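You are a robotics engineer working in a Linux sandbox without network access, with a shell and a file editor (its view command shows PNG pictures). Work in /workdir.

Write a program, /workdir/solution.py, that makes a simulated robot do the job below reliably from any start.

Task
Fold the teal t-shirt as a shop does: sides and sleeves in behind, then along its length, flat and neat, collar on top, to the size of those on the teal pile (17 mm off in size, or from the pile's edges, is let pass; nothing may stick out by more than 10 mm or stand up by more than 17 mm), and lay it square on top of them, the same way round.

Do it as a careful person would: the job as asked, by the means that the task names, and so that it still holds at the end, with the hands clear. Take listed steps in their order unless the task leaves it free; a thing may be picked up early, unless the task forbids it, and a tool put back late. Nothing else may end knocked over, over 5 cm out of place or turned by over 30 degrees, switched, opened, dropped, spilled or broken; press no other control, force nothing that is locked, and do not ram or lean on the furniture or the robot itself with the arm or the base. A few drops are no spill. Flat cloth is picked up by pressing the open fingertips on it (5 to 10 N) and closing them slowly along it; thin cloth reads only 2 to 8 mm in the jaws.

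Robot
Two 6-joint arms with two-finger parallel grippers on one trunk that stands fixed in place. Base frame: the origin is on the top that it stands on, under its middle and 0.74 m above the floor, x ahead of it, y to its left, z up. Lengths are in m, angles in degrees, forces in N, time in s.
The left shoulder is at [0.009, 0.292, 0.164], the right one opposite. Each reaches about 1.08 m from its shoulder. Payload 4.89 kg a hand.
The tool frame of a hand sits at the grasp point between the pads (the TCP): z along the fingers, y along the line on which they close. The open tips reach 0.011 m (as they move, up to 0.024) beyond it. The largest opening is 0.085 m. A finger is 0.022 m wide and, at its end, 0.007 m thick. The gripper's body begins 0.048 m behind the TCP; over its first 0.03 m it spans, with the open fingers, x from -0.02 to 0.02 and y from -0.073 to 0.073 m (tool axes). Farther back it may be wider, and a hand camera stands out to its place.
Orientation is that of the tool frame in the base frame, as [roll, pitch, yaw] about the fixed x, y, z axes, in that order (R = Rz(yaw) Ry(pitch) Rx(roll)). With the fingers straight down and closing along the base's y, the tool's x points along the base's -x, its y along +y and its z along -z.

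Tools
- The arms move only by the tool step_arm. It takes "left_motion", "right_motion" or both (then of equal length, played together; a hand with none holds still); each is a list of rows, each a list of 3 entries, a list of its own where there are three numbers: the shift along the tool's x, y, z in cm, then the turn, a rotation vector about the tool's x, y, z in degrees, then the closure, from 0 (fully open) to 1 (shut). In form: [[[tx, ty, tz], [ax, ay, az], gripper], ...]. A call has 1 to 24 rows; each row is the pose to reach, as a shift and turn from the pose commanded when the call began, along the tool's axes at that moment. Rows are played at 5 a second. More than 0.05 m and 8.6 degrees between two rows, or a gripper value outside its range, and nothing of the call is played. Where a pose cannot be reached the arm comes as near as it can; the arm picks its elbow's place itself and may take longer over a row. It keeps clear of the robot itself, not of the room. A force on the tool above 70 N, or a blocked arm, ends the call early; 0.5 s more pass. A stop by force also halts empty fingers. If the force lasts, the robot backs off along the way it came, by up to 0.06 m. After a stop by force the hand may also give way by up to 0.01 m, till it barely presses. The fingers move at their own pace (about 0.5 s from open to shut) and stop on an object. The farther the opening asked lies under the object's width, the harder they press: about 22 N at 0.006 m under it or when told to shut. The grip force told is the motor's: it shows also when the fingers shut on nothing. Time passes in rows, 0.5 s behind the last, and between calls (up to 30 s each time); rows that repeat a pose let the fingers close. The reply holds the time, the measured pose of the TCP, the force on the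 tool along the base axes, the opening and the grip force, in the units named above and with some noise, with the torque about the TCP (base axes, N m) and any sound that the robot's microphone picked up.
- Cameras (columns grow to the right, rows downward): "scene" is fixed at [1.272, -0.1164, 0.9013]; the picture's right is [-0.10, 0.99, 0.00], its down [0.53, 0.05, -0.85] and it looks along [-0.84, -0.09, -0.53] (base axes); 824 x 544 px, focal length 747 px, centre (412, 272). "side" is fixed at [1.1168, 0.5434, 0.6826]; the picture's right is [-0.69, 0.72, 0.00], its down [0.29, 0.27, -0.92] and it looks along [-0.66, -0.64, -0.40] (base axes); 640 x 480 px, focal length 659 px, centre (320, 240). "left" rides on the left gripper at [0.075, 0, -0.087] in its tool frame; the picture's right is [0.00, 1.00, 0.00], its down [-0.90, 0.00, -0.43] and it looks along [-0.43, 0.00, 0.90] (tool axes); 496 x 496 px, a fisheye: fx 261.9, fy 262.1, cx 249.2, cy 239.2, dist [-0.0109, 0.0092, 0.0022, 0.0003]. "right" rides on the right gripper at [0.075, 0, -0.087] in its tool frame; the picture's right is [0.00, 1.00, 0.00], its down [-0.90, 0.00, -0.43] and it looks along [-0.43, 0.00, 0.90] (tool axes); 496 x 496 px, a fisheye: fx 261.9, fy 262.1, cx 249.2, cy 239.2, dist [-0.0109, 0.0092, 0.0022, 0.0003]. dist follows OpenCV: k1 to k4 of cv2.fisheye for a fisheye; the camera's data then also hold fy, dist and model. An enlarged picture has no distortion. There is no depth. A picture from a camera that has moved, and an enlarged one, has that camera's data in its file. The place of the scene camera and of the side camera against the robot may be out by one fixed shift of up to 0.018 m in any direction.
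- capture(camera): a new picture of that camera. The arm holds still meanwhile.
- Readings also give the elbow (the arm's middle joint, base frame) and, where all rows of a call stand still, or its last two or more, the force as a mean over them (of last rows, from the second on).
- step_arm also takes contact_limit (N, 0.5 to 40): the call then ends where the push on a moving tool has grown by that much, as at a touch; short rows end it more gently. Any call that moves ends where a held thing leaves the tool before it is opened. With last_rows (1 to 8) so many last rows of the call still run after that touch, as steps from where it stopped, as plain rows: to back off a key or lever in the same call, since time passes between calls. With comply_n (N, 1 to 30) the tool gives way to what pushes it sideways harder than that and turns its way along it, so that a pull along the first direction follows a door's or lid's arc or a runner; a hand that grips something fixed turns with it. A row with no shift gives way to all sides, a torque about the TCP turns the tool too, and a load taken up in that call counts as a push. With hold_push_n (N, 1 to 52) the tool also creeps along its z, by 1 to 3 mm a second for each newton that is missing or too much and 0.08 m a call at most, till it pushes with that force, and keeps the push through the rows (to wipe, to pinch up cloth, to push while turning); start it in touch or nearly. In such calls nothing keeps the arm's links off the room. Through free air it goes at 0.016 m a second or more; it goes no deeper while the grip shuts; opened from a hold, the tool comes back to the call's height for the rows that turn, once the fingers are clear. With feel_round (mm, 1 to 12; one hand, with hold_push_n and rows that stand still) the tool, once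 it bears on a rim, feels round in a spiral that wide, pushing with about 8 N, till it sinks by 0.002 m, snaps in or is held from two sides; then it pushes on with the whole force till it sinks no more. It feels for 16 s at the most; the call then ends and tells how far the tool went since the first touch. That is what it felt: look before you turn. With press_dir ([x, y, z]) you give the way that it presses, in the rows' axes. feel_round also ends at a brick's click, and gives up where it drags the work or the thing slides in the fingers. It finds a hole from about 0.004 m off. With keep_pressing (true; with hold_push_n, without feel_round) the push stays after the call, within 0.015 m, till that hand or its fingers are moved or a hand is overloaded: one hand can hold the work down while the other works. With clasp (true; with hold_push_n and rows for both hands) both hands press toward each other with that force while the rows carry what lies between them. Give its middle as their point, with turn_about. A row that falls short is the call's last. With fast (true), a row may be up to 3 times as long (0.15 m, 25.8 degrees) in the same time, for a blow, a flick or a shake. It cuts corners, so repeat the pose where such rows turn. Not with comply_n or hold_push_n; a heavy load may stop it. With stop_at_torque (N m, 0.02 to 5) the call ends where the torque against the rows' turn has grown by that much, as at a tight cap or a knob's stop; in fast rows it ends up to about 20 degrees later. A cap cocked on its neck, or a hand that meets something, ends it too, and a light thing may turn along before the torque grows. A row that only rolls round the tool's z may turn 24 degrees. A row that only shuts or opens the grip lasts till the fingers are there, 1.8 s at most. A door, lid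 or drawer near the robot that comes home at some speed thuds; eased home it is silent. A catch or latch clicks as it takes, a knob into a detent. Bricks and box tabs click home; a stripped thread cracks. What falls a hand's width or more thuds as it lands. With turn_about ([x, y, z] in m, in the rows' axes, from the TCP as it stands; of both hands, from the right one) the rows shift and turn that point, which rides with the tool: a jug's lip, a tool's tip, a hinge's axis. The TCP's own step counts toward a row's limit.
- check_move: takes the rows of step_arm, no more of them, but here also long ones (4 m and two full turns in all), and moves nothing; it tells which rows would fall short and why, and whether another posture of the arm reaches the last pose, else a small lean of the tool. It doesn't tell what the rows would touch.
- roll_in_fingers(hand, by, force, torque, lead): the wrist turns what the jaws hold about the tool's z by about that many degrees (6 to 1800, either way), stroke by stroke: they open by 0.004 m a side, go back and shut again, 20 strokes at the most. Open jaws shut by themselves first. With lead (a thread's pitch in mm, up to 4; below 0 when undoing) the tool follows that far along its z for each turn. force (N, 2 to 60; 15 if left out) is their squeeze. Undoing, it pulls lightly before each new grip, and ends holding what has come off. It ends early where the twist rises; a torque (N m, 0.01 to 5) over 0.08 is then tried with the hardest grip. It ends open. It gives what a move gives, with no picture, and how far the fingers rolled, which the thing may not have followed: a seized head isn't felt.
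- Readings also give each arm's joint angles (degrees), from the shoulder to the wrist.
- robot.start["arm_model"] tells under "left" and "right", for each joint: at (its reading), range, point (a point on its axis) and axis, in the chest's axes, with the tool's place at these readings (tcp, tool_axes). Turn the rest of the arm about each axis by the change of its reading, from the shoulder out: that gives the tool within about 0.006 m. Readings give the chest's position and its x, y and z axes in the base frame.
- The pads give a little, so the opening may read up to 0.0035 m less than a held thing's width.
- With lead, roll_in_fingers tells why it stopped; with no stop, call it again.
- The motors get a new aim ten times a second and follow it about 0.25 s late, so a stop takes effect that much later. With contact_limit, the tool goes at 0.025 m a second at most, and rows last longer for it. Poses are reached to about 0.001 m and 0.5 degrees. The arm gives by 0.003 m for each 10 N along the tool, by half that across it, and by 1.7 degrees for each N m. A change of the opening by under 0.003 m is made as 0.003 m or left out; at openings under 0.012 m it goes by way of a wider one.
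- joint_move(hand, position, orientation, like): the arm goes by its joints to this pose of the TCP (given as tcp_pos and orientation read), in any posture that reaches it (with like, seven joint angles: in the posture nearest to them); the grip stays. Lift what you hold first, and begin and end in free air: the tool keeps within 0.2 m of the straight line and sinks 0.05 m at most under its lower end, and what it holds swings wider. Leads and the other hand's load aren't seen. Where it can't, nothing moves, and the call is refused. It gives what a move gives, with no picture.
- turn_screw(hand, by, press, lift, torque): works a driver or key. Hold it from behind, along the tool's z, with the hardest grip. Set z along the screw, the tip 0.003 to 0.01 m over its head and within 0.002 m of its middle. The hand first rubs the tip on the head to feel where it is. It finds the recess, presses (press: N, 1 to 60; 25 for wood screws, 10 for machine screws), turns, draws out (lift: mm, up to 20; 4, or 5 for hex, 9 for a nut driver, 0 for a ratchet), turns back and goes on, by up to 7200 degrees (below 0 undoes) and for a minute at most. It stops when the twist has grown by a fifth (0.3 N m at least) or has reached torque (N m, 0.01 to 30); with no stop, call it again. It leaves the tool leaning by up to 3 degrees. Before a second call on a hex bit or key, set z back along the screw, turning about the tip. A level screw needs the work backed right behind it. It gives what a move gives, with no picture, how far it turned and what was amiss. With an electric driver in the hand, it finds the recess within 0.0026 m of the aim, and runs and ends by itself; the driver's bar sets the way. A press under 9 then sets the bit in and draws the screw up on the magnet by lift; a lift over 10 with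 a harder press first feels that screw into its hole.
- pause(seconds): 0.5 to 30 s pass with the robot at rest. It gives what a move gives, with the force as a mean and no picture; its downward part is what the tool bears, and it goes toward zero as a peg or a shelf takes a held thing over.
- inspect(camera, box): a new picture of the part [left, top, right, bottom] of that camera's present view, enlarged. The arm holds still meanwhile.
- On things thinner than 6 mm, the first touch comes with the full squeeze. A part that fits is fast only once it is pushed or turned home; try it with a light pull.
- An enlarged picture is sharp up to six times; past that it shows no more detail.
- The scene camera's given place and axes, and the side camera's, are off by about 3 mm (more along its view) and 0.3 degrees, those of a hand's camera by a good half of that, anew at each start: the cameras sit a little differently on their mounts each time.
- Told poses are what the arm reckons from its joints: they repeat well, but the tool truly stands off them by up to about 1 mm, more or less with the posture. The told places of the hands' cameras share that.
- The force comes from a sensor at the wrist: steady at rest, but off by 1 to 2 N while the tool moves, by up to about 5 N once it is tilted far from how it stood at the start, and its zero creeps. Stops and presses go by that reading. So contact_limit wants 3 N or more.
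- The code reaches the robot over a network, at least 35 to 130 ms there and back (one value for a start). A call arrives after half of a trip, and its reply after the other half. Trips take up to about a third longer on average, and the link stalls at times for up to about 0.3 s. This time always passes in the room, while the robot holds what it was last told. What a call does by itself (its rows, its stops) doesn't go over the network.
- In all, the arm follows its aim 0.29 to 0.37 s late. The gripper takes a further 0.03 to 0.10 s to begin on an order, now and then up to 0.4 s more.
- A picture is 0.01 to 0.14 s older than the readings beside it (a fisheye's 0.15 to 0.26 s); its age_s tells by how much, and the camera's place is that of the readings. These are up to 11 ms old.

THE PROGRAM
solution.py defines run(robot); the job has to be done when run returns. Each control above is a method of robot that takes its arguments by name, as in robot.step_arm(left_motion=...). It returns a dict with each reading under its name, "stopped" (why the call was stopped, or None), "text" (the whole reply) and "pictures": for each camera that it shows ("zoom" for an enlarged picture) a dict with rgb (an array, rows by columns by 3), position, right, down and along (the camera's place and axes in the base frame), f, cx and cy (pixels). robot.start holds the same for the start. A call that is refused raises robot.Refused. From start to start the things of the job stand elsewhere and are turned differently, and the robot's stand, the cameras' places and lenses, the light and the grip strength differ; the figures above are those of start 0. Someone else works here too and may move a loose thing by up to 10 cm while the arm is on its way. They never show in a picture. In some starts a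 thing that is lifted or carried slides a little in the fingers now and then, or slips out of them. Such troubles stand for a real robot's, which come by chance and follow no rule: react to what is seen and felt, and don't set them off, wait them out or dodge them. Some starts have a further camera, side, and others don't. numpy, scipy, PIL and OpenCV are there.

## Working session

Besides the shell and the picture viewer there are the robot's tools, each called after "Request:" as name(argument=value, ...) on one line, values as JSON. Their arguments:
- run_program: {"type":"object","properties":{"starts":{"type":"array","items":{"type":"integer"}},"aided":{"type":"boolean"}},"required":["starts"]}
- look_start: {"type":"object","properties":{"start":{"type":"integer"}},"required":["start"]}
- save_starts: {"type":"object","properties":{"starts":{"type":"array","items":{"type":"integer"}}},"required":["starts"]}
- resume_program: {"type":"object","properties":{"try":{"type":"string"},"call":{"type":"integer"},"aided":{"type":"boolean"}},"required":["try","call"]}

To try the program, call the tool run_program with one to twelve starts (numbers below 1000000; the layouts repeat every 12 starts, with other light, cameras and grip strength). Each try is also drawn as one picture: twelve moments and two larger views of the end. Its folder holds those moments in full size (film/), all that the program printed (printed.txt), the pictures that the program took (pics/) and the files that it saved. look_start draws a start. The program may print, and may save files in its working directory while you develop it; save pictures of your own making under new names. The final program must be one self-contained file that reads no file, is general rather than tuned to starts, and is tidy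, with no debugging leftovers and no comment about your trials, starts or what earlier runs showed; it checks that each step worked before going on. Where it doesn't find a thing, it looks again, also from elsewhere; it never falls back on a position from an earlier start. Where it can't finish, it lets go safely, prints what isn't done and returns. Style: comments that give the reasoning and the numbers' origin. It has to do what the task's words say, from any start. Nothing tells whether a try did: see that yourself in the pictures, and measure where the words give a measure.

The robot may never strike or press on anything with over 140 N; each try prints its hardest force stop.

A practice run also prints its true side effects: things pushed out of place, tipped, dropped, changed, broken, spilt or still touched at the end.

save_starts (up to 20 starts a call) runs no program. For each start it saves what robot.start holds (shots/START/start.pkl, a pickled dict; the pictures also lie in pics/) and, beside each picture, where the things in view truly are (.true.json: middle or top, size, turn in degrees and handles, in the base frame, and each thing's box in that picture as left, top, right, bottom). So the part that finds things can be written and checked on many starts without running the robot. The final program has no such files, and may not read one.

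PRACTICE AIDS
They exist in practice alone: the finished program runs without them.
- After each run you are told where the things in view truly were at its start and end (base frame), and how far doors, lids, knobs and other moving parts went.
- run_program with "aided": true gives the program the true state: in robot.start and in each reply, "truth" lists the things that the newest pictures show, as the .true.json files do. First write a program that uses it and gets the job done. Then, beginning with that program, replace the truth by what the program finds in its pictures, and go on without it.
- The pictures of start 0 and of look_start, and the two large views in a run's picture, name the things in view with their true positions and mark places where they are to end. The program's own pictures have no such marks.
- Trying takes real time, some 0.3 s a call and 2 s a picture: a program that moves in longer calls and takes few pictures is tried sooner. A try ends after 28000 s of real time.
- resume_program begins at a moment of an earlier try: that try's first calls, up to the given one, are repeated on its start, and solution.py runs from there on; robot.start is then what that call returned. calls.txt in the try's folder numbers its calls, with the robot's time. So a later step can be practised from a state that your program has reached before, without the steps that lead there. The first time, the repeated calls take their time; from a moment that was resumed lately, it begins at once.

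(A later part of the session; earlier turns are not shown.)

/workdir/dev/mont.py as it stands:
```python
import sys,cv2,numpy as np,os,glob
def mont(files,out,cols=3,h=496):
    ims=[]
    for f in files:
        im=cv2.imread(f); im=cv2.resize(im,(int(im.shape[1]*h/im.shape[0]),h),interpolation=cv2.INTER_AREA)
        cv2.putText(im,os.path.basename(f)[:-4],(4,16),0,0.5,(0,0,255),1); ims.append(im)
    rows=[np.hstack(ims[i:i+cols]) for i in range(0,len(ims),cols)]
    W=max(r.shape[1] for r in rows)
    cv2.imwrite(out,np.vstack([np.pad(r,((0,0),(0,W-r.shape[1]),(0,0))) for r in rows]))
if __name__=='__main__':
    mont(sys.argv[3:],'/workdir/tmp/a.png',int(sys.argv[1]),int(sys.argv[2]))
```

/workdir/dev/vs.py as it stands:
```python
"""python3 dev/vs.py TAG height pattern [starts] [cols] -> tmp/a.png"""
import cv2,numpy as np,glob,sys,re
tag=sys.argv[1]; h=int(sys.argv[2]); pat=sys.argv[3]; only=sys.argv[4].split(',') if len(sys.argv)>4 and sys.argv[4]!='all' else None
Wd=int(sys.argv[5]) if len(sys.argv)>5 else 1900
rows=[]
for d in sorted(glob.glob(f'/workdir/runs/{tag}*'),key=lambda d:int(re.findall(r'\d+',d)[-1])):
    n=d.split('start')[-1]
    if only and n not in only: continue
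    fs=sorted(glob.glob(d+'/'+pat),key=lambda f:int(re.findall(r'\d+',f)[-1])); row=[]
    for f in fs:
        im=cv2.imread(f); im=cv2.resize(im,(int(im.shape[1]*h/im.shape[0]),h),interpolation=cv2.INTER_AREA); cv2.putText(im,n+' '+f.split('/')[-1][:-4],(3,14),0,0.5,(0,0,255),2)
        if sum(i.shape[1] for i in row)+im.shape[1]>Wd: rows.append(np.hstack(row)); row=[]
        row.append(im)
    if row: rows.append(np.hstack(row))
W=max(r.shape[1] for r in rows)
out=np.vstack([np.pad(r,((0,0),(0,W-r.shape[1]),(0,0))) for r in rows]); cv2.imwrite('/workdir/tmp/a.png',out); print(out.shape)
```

```bash
cd /workdir; for n in 0 1 2 3 4 5 6 7 8 9 10 11; do echo == $n; grep -E '^(V |lie|length|strip|shift|hang|FINAL|TROUBLE|STRAIN|Trace|TRUTH shot)' runs/022_start$n/log.txt | cut -c1-210; done
```

```text
== 0
V {'n': 0, 'tries': 4, 'rounds': 4, 'until': 180, 'lax': 0.05, 'scoop': 1, 'hold': 'end', 'bite': 0.035, 'across': 0.068, 'lean': 0, 'end': 0.016, 'short': 0.025}
lie 0.143 19.4 False False ((0.000 0.000) (0.000 0.000) (0.000 0.675)) 0.215
lie 0.894 2.257 True False ((0.862 0.872) (0.997 0.999) (0.934 0.978)) 1.082
length 0.424 0.514+0.100j
STRAIN 0.002 ((0.190 0.330 0.022 2.665 -36.0 -1.674 0.026) (0.495 0.255 0.015 2.665 0.000 0.000 0.026))
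strip 0.729 0.017 0.442 0.195
shift 0.000+0.000j
hang 0.235 0.184
TRUTH shot 12 top 0.040
TRUTH shot 14 top 0.289
TRUTH shot 16 top 0.114
FINAL top 0.109 corners (-0.097+0.111j -0.066-0.101j 0.091-0.080j 0.059+0.091j) own (-0.011+0.102j -0.005+0.027j -0.027+0.000j -0.023-0.062j) pile moved -0.000-0.003j
TRUTH shot 19 top 0.109
== 1
V {'n': 1, 'tries': 4, 'rounds': 4, 'until': 180, 'lax': 0.05, 'scoop': 1, 'hold': 'end', 'bite': 0.028, 'across': 0.076, 'lean': 25, 'end': 0.012, 'short': 0.02}
lie 0.149 141.0 False False ((0.000 0.000) (0.000 0.000) (0.631 0.000)) 0.213
lie 0.838 3.081 True False ((0.728 0.859) (0.999 0.998) (0.000 0.000)) 0.972
lie 0.853 2.156 True False ((0.662 0.858) (0.996 0.999) (0.000 0.000)) 0.986
lie 0.891 3.343 True False ((0.646 0.928) (0.995 0.998) (0.000 0.000)) 0.988
TROUBLE the shirt did not come to lie flat
== 2
V {'n': 2, 'tries': 4, 'rounds': 4, 'until': 180, 'lax': 0.05, 'scoop': 1, 'hold': 'side', 'lean': 25, 'end': 0.014, 'short': 0.025}
lie 0.151 101.8 False False ((0.000 0.000) (0.000 0.000) (0.629 0.367)) 0.216
lie 0.251 17.6 False False ((0.000 0.659) (0.000 0.000) (0.000 0.975)) 0.501
lie 0.950 4.047 True False ((0.869 0.982) (0.906 0.981) (0.935 0.966)) 0.991
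length 0.389 0.496+0.015j
lie 0.944 1.077 True False ((0.917 0.927) (0.999 0.955) (0.930 0.971)) 1.057
length 0.421 0.532+0.017j
strip 0.746 0.015 0.439 0.195
shift 0.090+0.000j
STRAIN 0.003 ((0.375 0.078 0.005 5.212 0.000 0.000 0.000) (0.388 -0.066 0.005 5.212 0.000 0.000 0.000))
hang 0.228 0.157
TRUTH shot 21 top 0.039
TRUTH shot 23 top 0.271
TRUTH shot 25 top 0.096
FINAL top 0.114 corners (-0.125+0.099j -0.115-0.105j 0.071-0.085j 0.060+0.087j) own (-0.021+0.061j -0.002-0.086j -0.105-0.106j -0.060+0.005j) pile moved 0.006+0.035j
TRUTH shot 28 top 0.114
TROUBLE the pile is not to be seen
== 3
V {'n': 3, 'tries': 4, 'rounds': 4, 'until': 180, 'lax': 0.05, 'scoop': 0.5, 'hold': 'end', 'bite': 0.035, 'across': 0.068, 'lean': 0, 'end': 0.016, 'short': 0.025}
lie 0.150 97.5 False False ((0.000 0.000) (0.000 0.000) (0.619 0.388)) 0.216
lie 0.821 5.451 True False ((0.485 0.844) (0.999 0.972) (0.000 0.000)) 0.941
lie 0.823 6.242 True False ((0.576 0.828) (0.999 0.993) (0.000 0.000)) 0.952
lie 0.806 5.346 True False ((0.000 0.856) (0.999 0.971) (0.000 0.000)) 0.939
TROUBLE the shirt did not come to lie flat
== 4
V {'n': 4, 'tries': 4, 'rounds': 4, 'until': 180, 'lax': 0.05, 'scoop': 0.5, 'hold': 'end', 'bite': 0.028, 'across': 0.076, 'lean': 25, 'end': 0.012, 'short': 0.02}
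lie 0.125 120.8 False False ((0.000 0.000) (0.000 0.000) (0.000 0.442)) 0.212
lie 0.436 0.859 False False ((0.638 0.460) (0.000 0.000) (0.000 0.000)) 0.540
lie 0.332 -4.497 False False ((0.653 0.518) (0.000 0.000) (0.980 0.912)) 0.574
lie 0.897 5.606 True False ((0.489 0.868) (1.000 0.997) (0.973 0.991)) 0.993
TROUBLE the shirt did not come to lie flat
== 5
V {'n': 5, 'tries': 4, 'rounds': 4, 'until': 180, 'lax': 0.05, 'scoop': 0.5, 'hold': 'side', 'lean': 25, 'end': 0.014, 'short': 0.025}
lie 0.163 93.7 False False ((0.000 0.000) (0.000 0.000) (0.626 0.381)) 0.221
lie 0.970 4.398 True False ((0.862 0.890) (0.982 0.972) (0.932 0.967)) 1.047
length 0.414 0.500+0.021j
strip 0.759 0.017 0.437 0.198
shift 0.060+0.150j
hang 0.234 0.151
TRUTH shot 12 top 0.036
TRUTH shot 14 top 0.257
TRUTH shot 16 top 0.103
FINAL top 0.098 corners (-0.132-0.126j -0.005-0.180j 0.055+0.079j -0.022+0.116j) own (-0.022+0.116j -0.015-0.109j -0.058-0.063j -0.012-0.082j) pile moved -0.001-0.015j
TRUTH shot 19 top 0.098
TROUBLE the pile is not to be seen
== 6
V {'n': 6, 'tries': 4, 'rounds': 4, 'until': 180, 'lax': 0.05, 'scoop': 1, 'hold': 'end', 'bite': 0.035, 'across': 0.068, 'lean': 0, 'end': 0.016, 'short': 0.025}
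lie 0.112 -71.2 False False ((0.000 0.585) (0.000 0.000) (0.000 0.000)) 0.203
lie 0.980 3.139 True False ((0.856 0.969) (0.996 0.998) (0.951 0.959)) 1.000
length 0.400 0.480+0.127j
lie 0.968 0.986 True False ((0.899 0.858) (1.000 0.998) (0.885 0.917)) 1.023
length 0.414 0.498+0.113j
strip 0.873 0.012 0.430 0.193
shift 0.030+0.000j
hang 0.228 0.174
TRUTH shot 14 top 0.041
TRUTH shot 16 top 0.278
TRUTH shot 18 top 0.123
FINAL top 0.114 corners (-0.128+0.010j -0.018-0.134j 0.084-0.090j 0.083+0.088j) own (0.076+0.029j 0.075-0.048j -0.031-0.001j -0.034-0.061j) pile moved 0.008+0.002j
TRUTH shot 21 top 0.114
TROUBLE the pile is not to be seen
== 7
V {'n': 7, 'tries': 4, 'rounds': 4, 'until': 180, 'lax': 0.05, 'scoop': 1, 'hold': 'end', 'bite': 0.028, 'across': 0.076, 'lean': 25, 'end': 0.012, 'short': 0.02}
lie 0.126 -178.1 False False ((0.000 0.000) (0.000 0.000) (0.000 0.669)) 0.214
lie 0.931 0.156 True False ((0.939 0.860) (0.999 0.998) (0.000 0.895)) 1.011
lie 0.955 0.996 True False ((0.910 0.863) (0.999 0.999) (0.000 0.931)) 1.026
lie 0.947 0.211 True False ((0.917 0.855) (0.999 0.999) (0.000 0.907)) 1.021
TROUBLE the shirt did not come to lie flat
== 8
V {'n': 8, 'tries': 4, 'rounds': 4, 'until': 180, 'lax': 0.05, 'scoop': 1, 'hold': 'side', 'lean': 25, 'end': 0.014, 'short': 0.025}
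lie 0.132 125.0 False False ((0.000 0.000) (0.000 0.000) (0.624 0.000)) 0.215
lie 0.924 -1.451 True False ((0.922 0.665) (0.985 0.999) (0.958 0.847)) 1.024
lie 0.924 -0.900 True False ((0.886 0.788) (0.997 0.998) (0.895 0.923)) 1.056
length 0.424 0.522+0.026j
strip 0.815 0.016 0.430 0.197
shift 0.030+0.000j
STRAIN 0.003 ((0.388 0.062 0.007 -10.7 0.000 0.000 0.000) (0.362 -0.081 0.004 -10.7 0.000 0.000 0.000))
hang 0.234 0.151
TRUTH shot 14 top 0.040
TRUTH shot 16 top 0.258
TRUTH shot 18 top 0.100
FINAL top 0.102 corners (-0.036-0.089j 0.074-0.084j 0.071+0.094j -0.055+0.087j) own (-0.030+0.044j -0.028-0.059j 0.034+0.019j 0.026-0.018j) pile moved 0.011-0.003j
TRUTH shot 21 top 0.102
TROUBLE the pile is not to be seen
== 9
V {'n': 9, 'tries': 4, 'rounds': 4, 'until': 180, 'lax': 0.05, 'scoop': 0.5, 'hold': 'end', 'bite': 0.035, 'across': 0.068, 'lean': 0, 'end': 0.016, 'short': 0.025}
lie 0.108 138.4 False False ((0.000 0.000) (0.000 0.000) (0.000 0.450)) 0.195
lie 0.859 0.951 True False ((0.870 0.859) (0.987 0.998) (0.926 0.975)) 1.070
length 0.424 0.530-0.151j
strip 0.709 0.021 0.445 0.200
shift 0.000-0.100j
hang 0.228 0.177
TRUTH shot 11 top 0.039
TRUTH shot 13 top 0.280
TRUTH shot 15 top 0.109
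FINAL top 0.107 corners (-0.061+0.054j -0.122-0.194j 0.053-0.211j 0.072+0.092j) own (0.073+0.051j 0.080-0.038j -0.067-0.136j -0.023-0.108j) pile moved -0.002-0.003j
TRUTH shot 18 top 0.107
TROUBLE the pile is not to be seen
== 10
V {'n': 10, 'tries': 4, 'rounds': 4, 'until': 180, 'lax': 0.05, 'scoop': 0.5, 'hold': 'end', 'bite': 0.028, 'across': 0.076, 'lean': 25, 'end': 0.012, 'short': 0.02}
lie 0.144 139.2 False False ((0.000 0.000) (0.000 0.000) (0.485 0.000)) 0.212
lie 0.359 0.858 False False ((0.579 0.469) (0.000 0.000) (0.876 0.926)) 0.539
lie 0.898 3.078 True False ((0.853 0.727) (0.999 0.857) (0.974 0.965)) 1.024
length 0.415 0.509+0.121j
strip 0.800 0.019 0.436 0.187
shift 0.060+0.050j
hang 0.230 0.184
TRUTH shot 17 top 0.042
TRUTH shot 19 top 0.284
TRUTH shot 21 top 0.084
FINAL top 0.082 corners (-0.152-0.095j -0.069-0.210j 0.086-0.129j -0.000+0.122j) own (0.046-0.162j -0.029-0.174j -0.027-0.031j 0.009+0.047j) pile moved 0.002+0.001j
TRUTH shot 24 top 0.082
TRUTH shot 26 top 0.082
TRUTH shot 28 top 0.082
== 11
V {'n': 11, 'tries': 4, 'rounds': 4, 'until': 180, 'lax': 0.05, 'scoop': 0.5, 'hold': 'side', 'lean': 25, 'end': 0.014, 'short': 0.025}
lie 0.110 -39.5 False False ((0.000 0.000) (0.000 0.000) (0.000 0.670)) 0.215
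lie 0.827 2.900 True False ((0.859 0.782) (0.999 0.999) (0.982 0.779)) 1.023
length 0.428 0.534+0.052j
strip 0.827 0.015 0.440 0.198
shift 0.030+0.000j
hang 0.234 0.151
TRUTH shot 12 top 0.038
TRUTH shot 14 top 0.254
TRUTH shot 16 top 0.143
FINAL top 0.115 corners (-0.091-0.090j 0.062-0.092j 0.054+0.090j -0.043+0.105j) own (0.004+0.057j -0.005-0.058j -0.010-0.023j -0.026-0.046j) pile moved -0.003-0.006j
TRUTH shot 19 top 0.115
TROUBLE the pile is not to be seen
```

```bash
cd /workdir && python3 dev/vs.py 022 200 's*.jpg' 0,2,5,6,8,9,10,11 1900
```

```text
(3200, 1704, 3)
```

View /workdir/tmp/a.png

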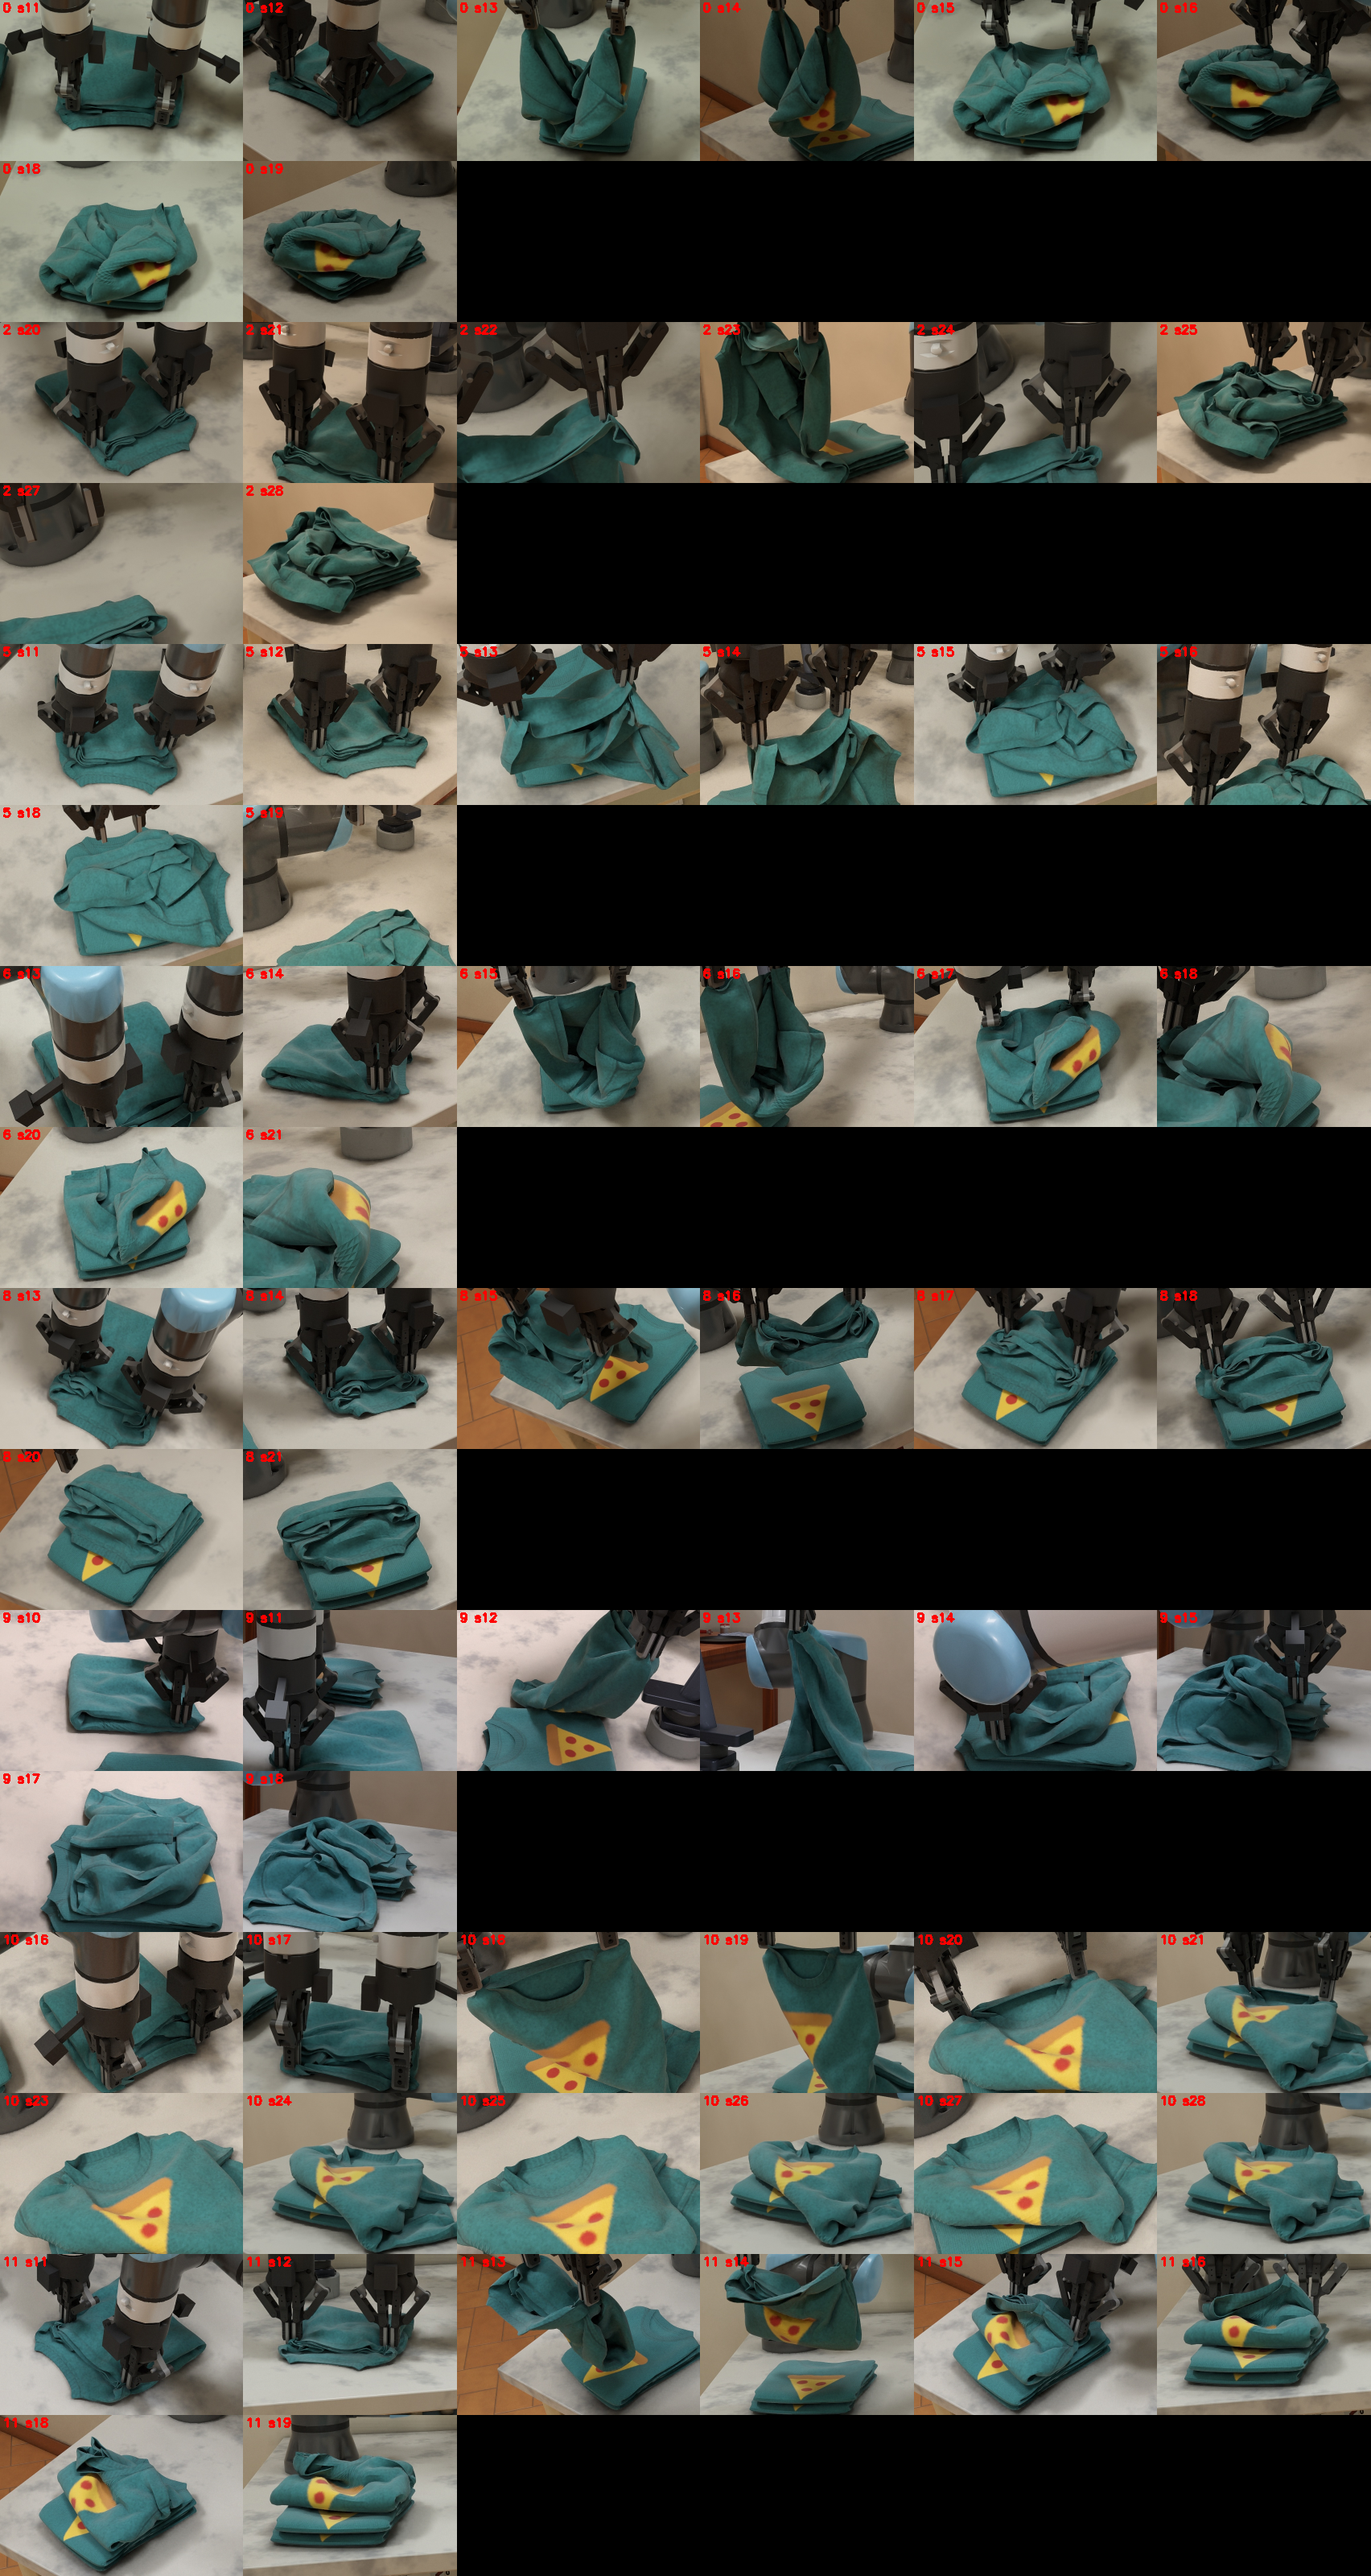

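```bash
cd /workdir && python3 dev/mont.py 3 420 runs/022_start10/s17.jpg runs/022_start10/s19.jpg runs/022_start10/s21.jpg runs/022_start0/s13.jpg runs/022_start0/s14.jpg runs/022_start6/s16.jpg; ls runs | tr '\n' ' ' | sed 's/_start/:/g' | cut -c1-1500; head -c 1500 dev/e5.py; echo; head -c 1200 dev/e6.py
```

```text
002:0 003:0 004:0 004:1 004:2 004:8 005:0 005:1 005:11 005:12 005:13 005:2 005:3 005:8 006:0 006:1 006:11 006:12 006:2 006:8 008:0 008:1 008:11 008:12 008:13 008:14 008:2 008:3 008:4 008:5 008:7 008:8 009:0 009:1 009:10 009:11 009:2 009:3 009:4 009:5 009:6 009:7 009:8 009:9 010:10 011:10 012:10 013:10 014:10 015:10 016:10 017:10 018:0 018:1 018:10 018:11 018:2 018:3 018:4 018:5 018:6 018:7 018:8 018:9 019:0 019:1 019:10 019:11 019:2 019:3 019:4 019:5 019:6 019:7 019:8 019:9 020:0 020:1 020:10 020:11 020:2 020:3 020:4 020:5 020:6 020:7 020:8 020:9 021:0 021:1 021:10 021:2 021:3 021:8 022:0 022:1 022:10 022:11 022:2 022:3 022:4 022:5 022:6 022:7 022:8 022:9 
def calib(robot,seed):
    b=Bot(robot); rng=np.random.default_rng(seed); out=[]
    b.move(left=pose([0.4,0.3,0.3],0,w=0.0),right=pose([0.4,-0.3,0.3],0,w=0.0))
    t0=time.time()
    while time.time()-t0<520:
        c=np.array([rng.uniform(0.12,0.5),rng.uniform(-0.25,0.3),rng.choice([0.01,0.01,0.1,0.3,0.45])]); a=rng.uniform(-100,100); d=rng.uniform(0.08,0.35)
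        v=np.array([np.sin(np.radians(a)),np.cos(np.radians(a)),0])
        Q={h:pose(c+s*v*d/2,rng.uniform(-130,130)-20*s,rng.normal(0,15,2)) for h,s in SIDE.items()}
        if any(posture(h,q) is None or not 15<posture(h,q)['bend']<162 for h,q in Q.items()): continue
        arg={}
        for h in HANDS:
            p0,R0=b.cmd[h]; rows=[]
            for t in np.linspace(0,1,25)[1:]:
                p,R=tcp(b.q[h]+(Q[h]-b.q[h])*(1-(1-t)**1.6))
                rows.append([(100*R0.T@(p-p0)).tolist(),Rot.from_matrix(R0.T@R).as_rotvec(degrees=True).tolist(),1.0])
            arg[h+'_motion']=rows
        try: r=robot.check_move(**arg)
        except robot.Refused as e: r={'text':'REFUSED '+str(e)}
        out.append(({h:b.q[h] for h in HANDS},Q,r))
    pickle.dump(out,open('calib.pkl','wb'))
def run(robot):
    S=start_no(robot)
    if S in(3,4,5,7): return calib(robot,S)
    b=Bot(robot); log('wall',time.time())
    t=b.tt('start'); c=np.array(t['centre']); k=np.array(t['own_corners'][3])
    b.move(left=pose([k[0],k[1],0.13],-60,w=0.04),right=pose([0.42,-0.45,0.3],0,w=0.04))
    v=unit((c-k)[:2])
    pinch(b,{'lef
def inward(C,k):
    i=norm(C-k[:2]).argmin(); return unit(unit(C[(i+14)%len(C)]-C[i])+unit(C[i-14]-C[i])+0.3*unit(C.mean(0)-C[i]))
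def arc(b,h,goal,height,n=6,lean=None,z1=0.012):
    q=b.q[h]; out=[]
    for k in range(1,n+1):
        a=np.pi*k/n; t=(1-np.cos(a))/2; t=0.5*t+0.5*k/n; r=q.copy(); r[:2]+=(goal[:2]-q[:2])*t; r[2]=q[2]+(z1-q[2])*t+height*np.sin(a)
        if lean is not None: r[4:6]+=(np.array(lean)-q[4:6])*k/n
        out.append(r)
    return out
def let_go(b,away,w=0.03):
    b.move(**{h:[b.at(h,w=w),b.at(h,w=w)+np.r_[0.015*np.array(v[:2]),0.008,0,0,0,0],b.at(h,w=w)+np.r_[0.03*np.array(v[:2]),0.09,0,0,0,0]] for h,v in away.items()})
def park(h): return pose([0.42,0.42*SIDE[h],0.28],0,w=0.04)
def run(robot):
    try: go(robot)
    except Exception:
        import traceback; log(traceback.format_exc())
def go(robot):
    S=start_no(robot); b=Bot(robot); t=b.tt('start'); c=np.array(t['centre']); k=np.array(t['own_corners'][3])
    lay=S%12; m=-1 if lay in(4,7,9) else 1; front=0.66 if m<0 else 0.5 if lay in(5,6) else 0.55
    H='left' if m>0 else 'right'; Y=0.13*m
    if k[1]*m<-0.2: H=OTHER[H]
    O=OTHER[H]; n=SIDE[H]
    def look(h,name,near=None,z=True):
        pic
```

View /workdir/tmp/a.png

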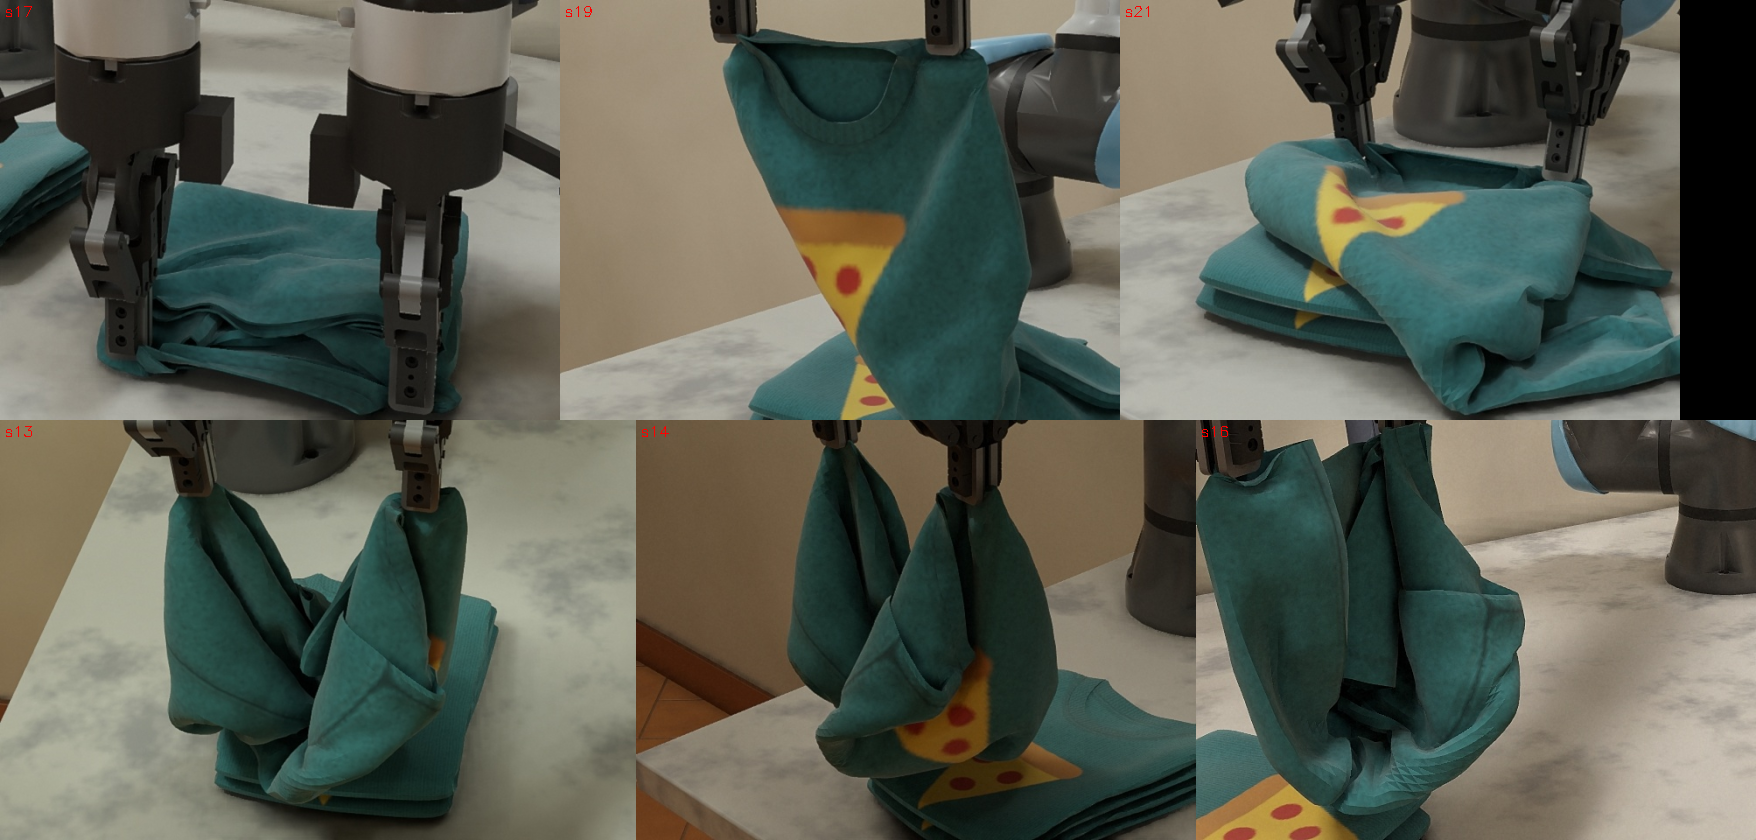

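```bash
cd /workdir && python3 dev/mont.py 4 460 $(for n in 1 3 7; do ls runs/022_start$n/v*.jpg | tail -4; done); cp tmp/a.png tmp/b.png; python3 dev/vs.py 020 230 's*.jpg' 1,3,11,7 2000; grep -n capture runs/022_start0/calls.txt | head -30; sed -n 88,112p runs/022_start0/calls.txt | cut -c1-150
```

```text
(2070, 1962, 3)
2:2 2.5 s capture
3:3 2.6 s capture
5:5 5.7 s capture
15:15 26.3 s capture
29:29 52.8 s capture
52:52 92.5 s capture
66:66 120.2 s capture
74:74 137.9 s capture
83:83 156.2 s capture
92:92 173.1 s capture
102:102 193.7 s capture
113:113 213.3 s capture
116:116 217.5 s capture
137:137 249.2 s capture
88 164.4 s step_arm
89 167.6 s step_arm
90 169.6 s step_arm
91 173.0 s step_arm
92 173.1 s capture
93 173.2 s inspect
94 177.1 s step_arm
95 178.1 s step_arm
96 179.1 s step_arm
97 181.2 s step_arm
98 182.8 s step_arm
99 187.0 s step_arm
100 188.6 s step_arm
101 193.6 s step_arm
102 193.7 s capture
103 193.8 s inspect
104 194.9 s step_arm
105 199.2 s step_arm
106 200.2 s step_arm
107 201.2 s step_arm
108 202.2 s step_arm
109 203.2 s step_arm
110 208.3 s step_arm
111 209.5 s step_arm
112 213.2 s step_arm
```

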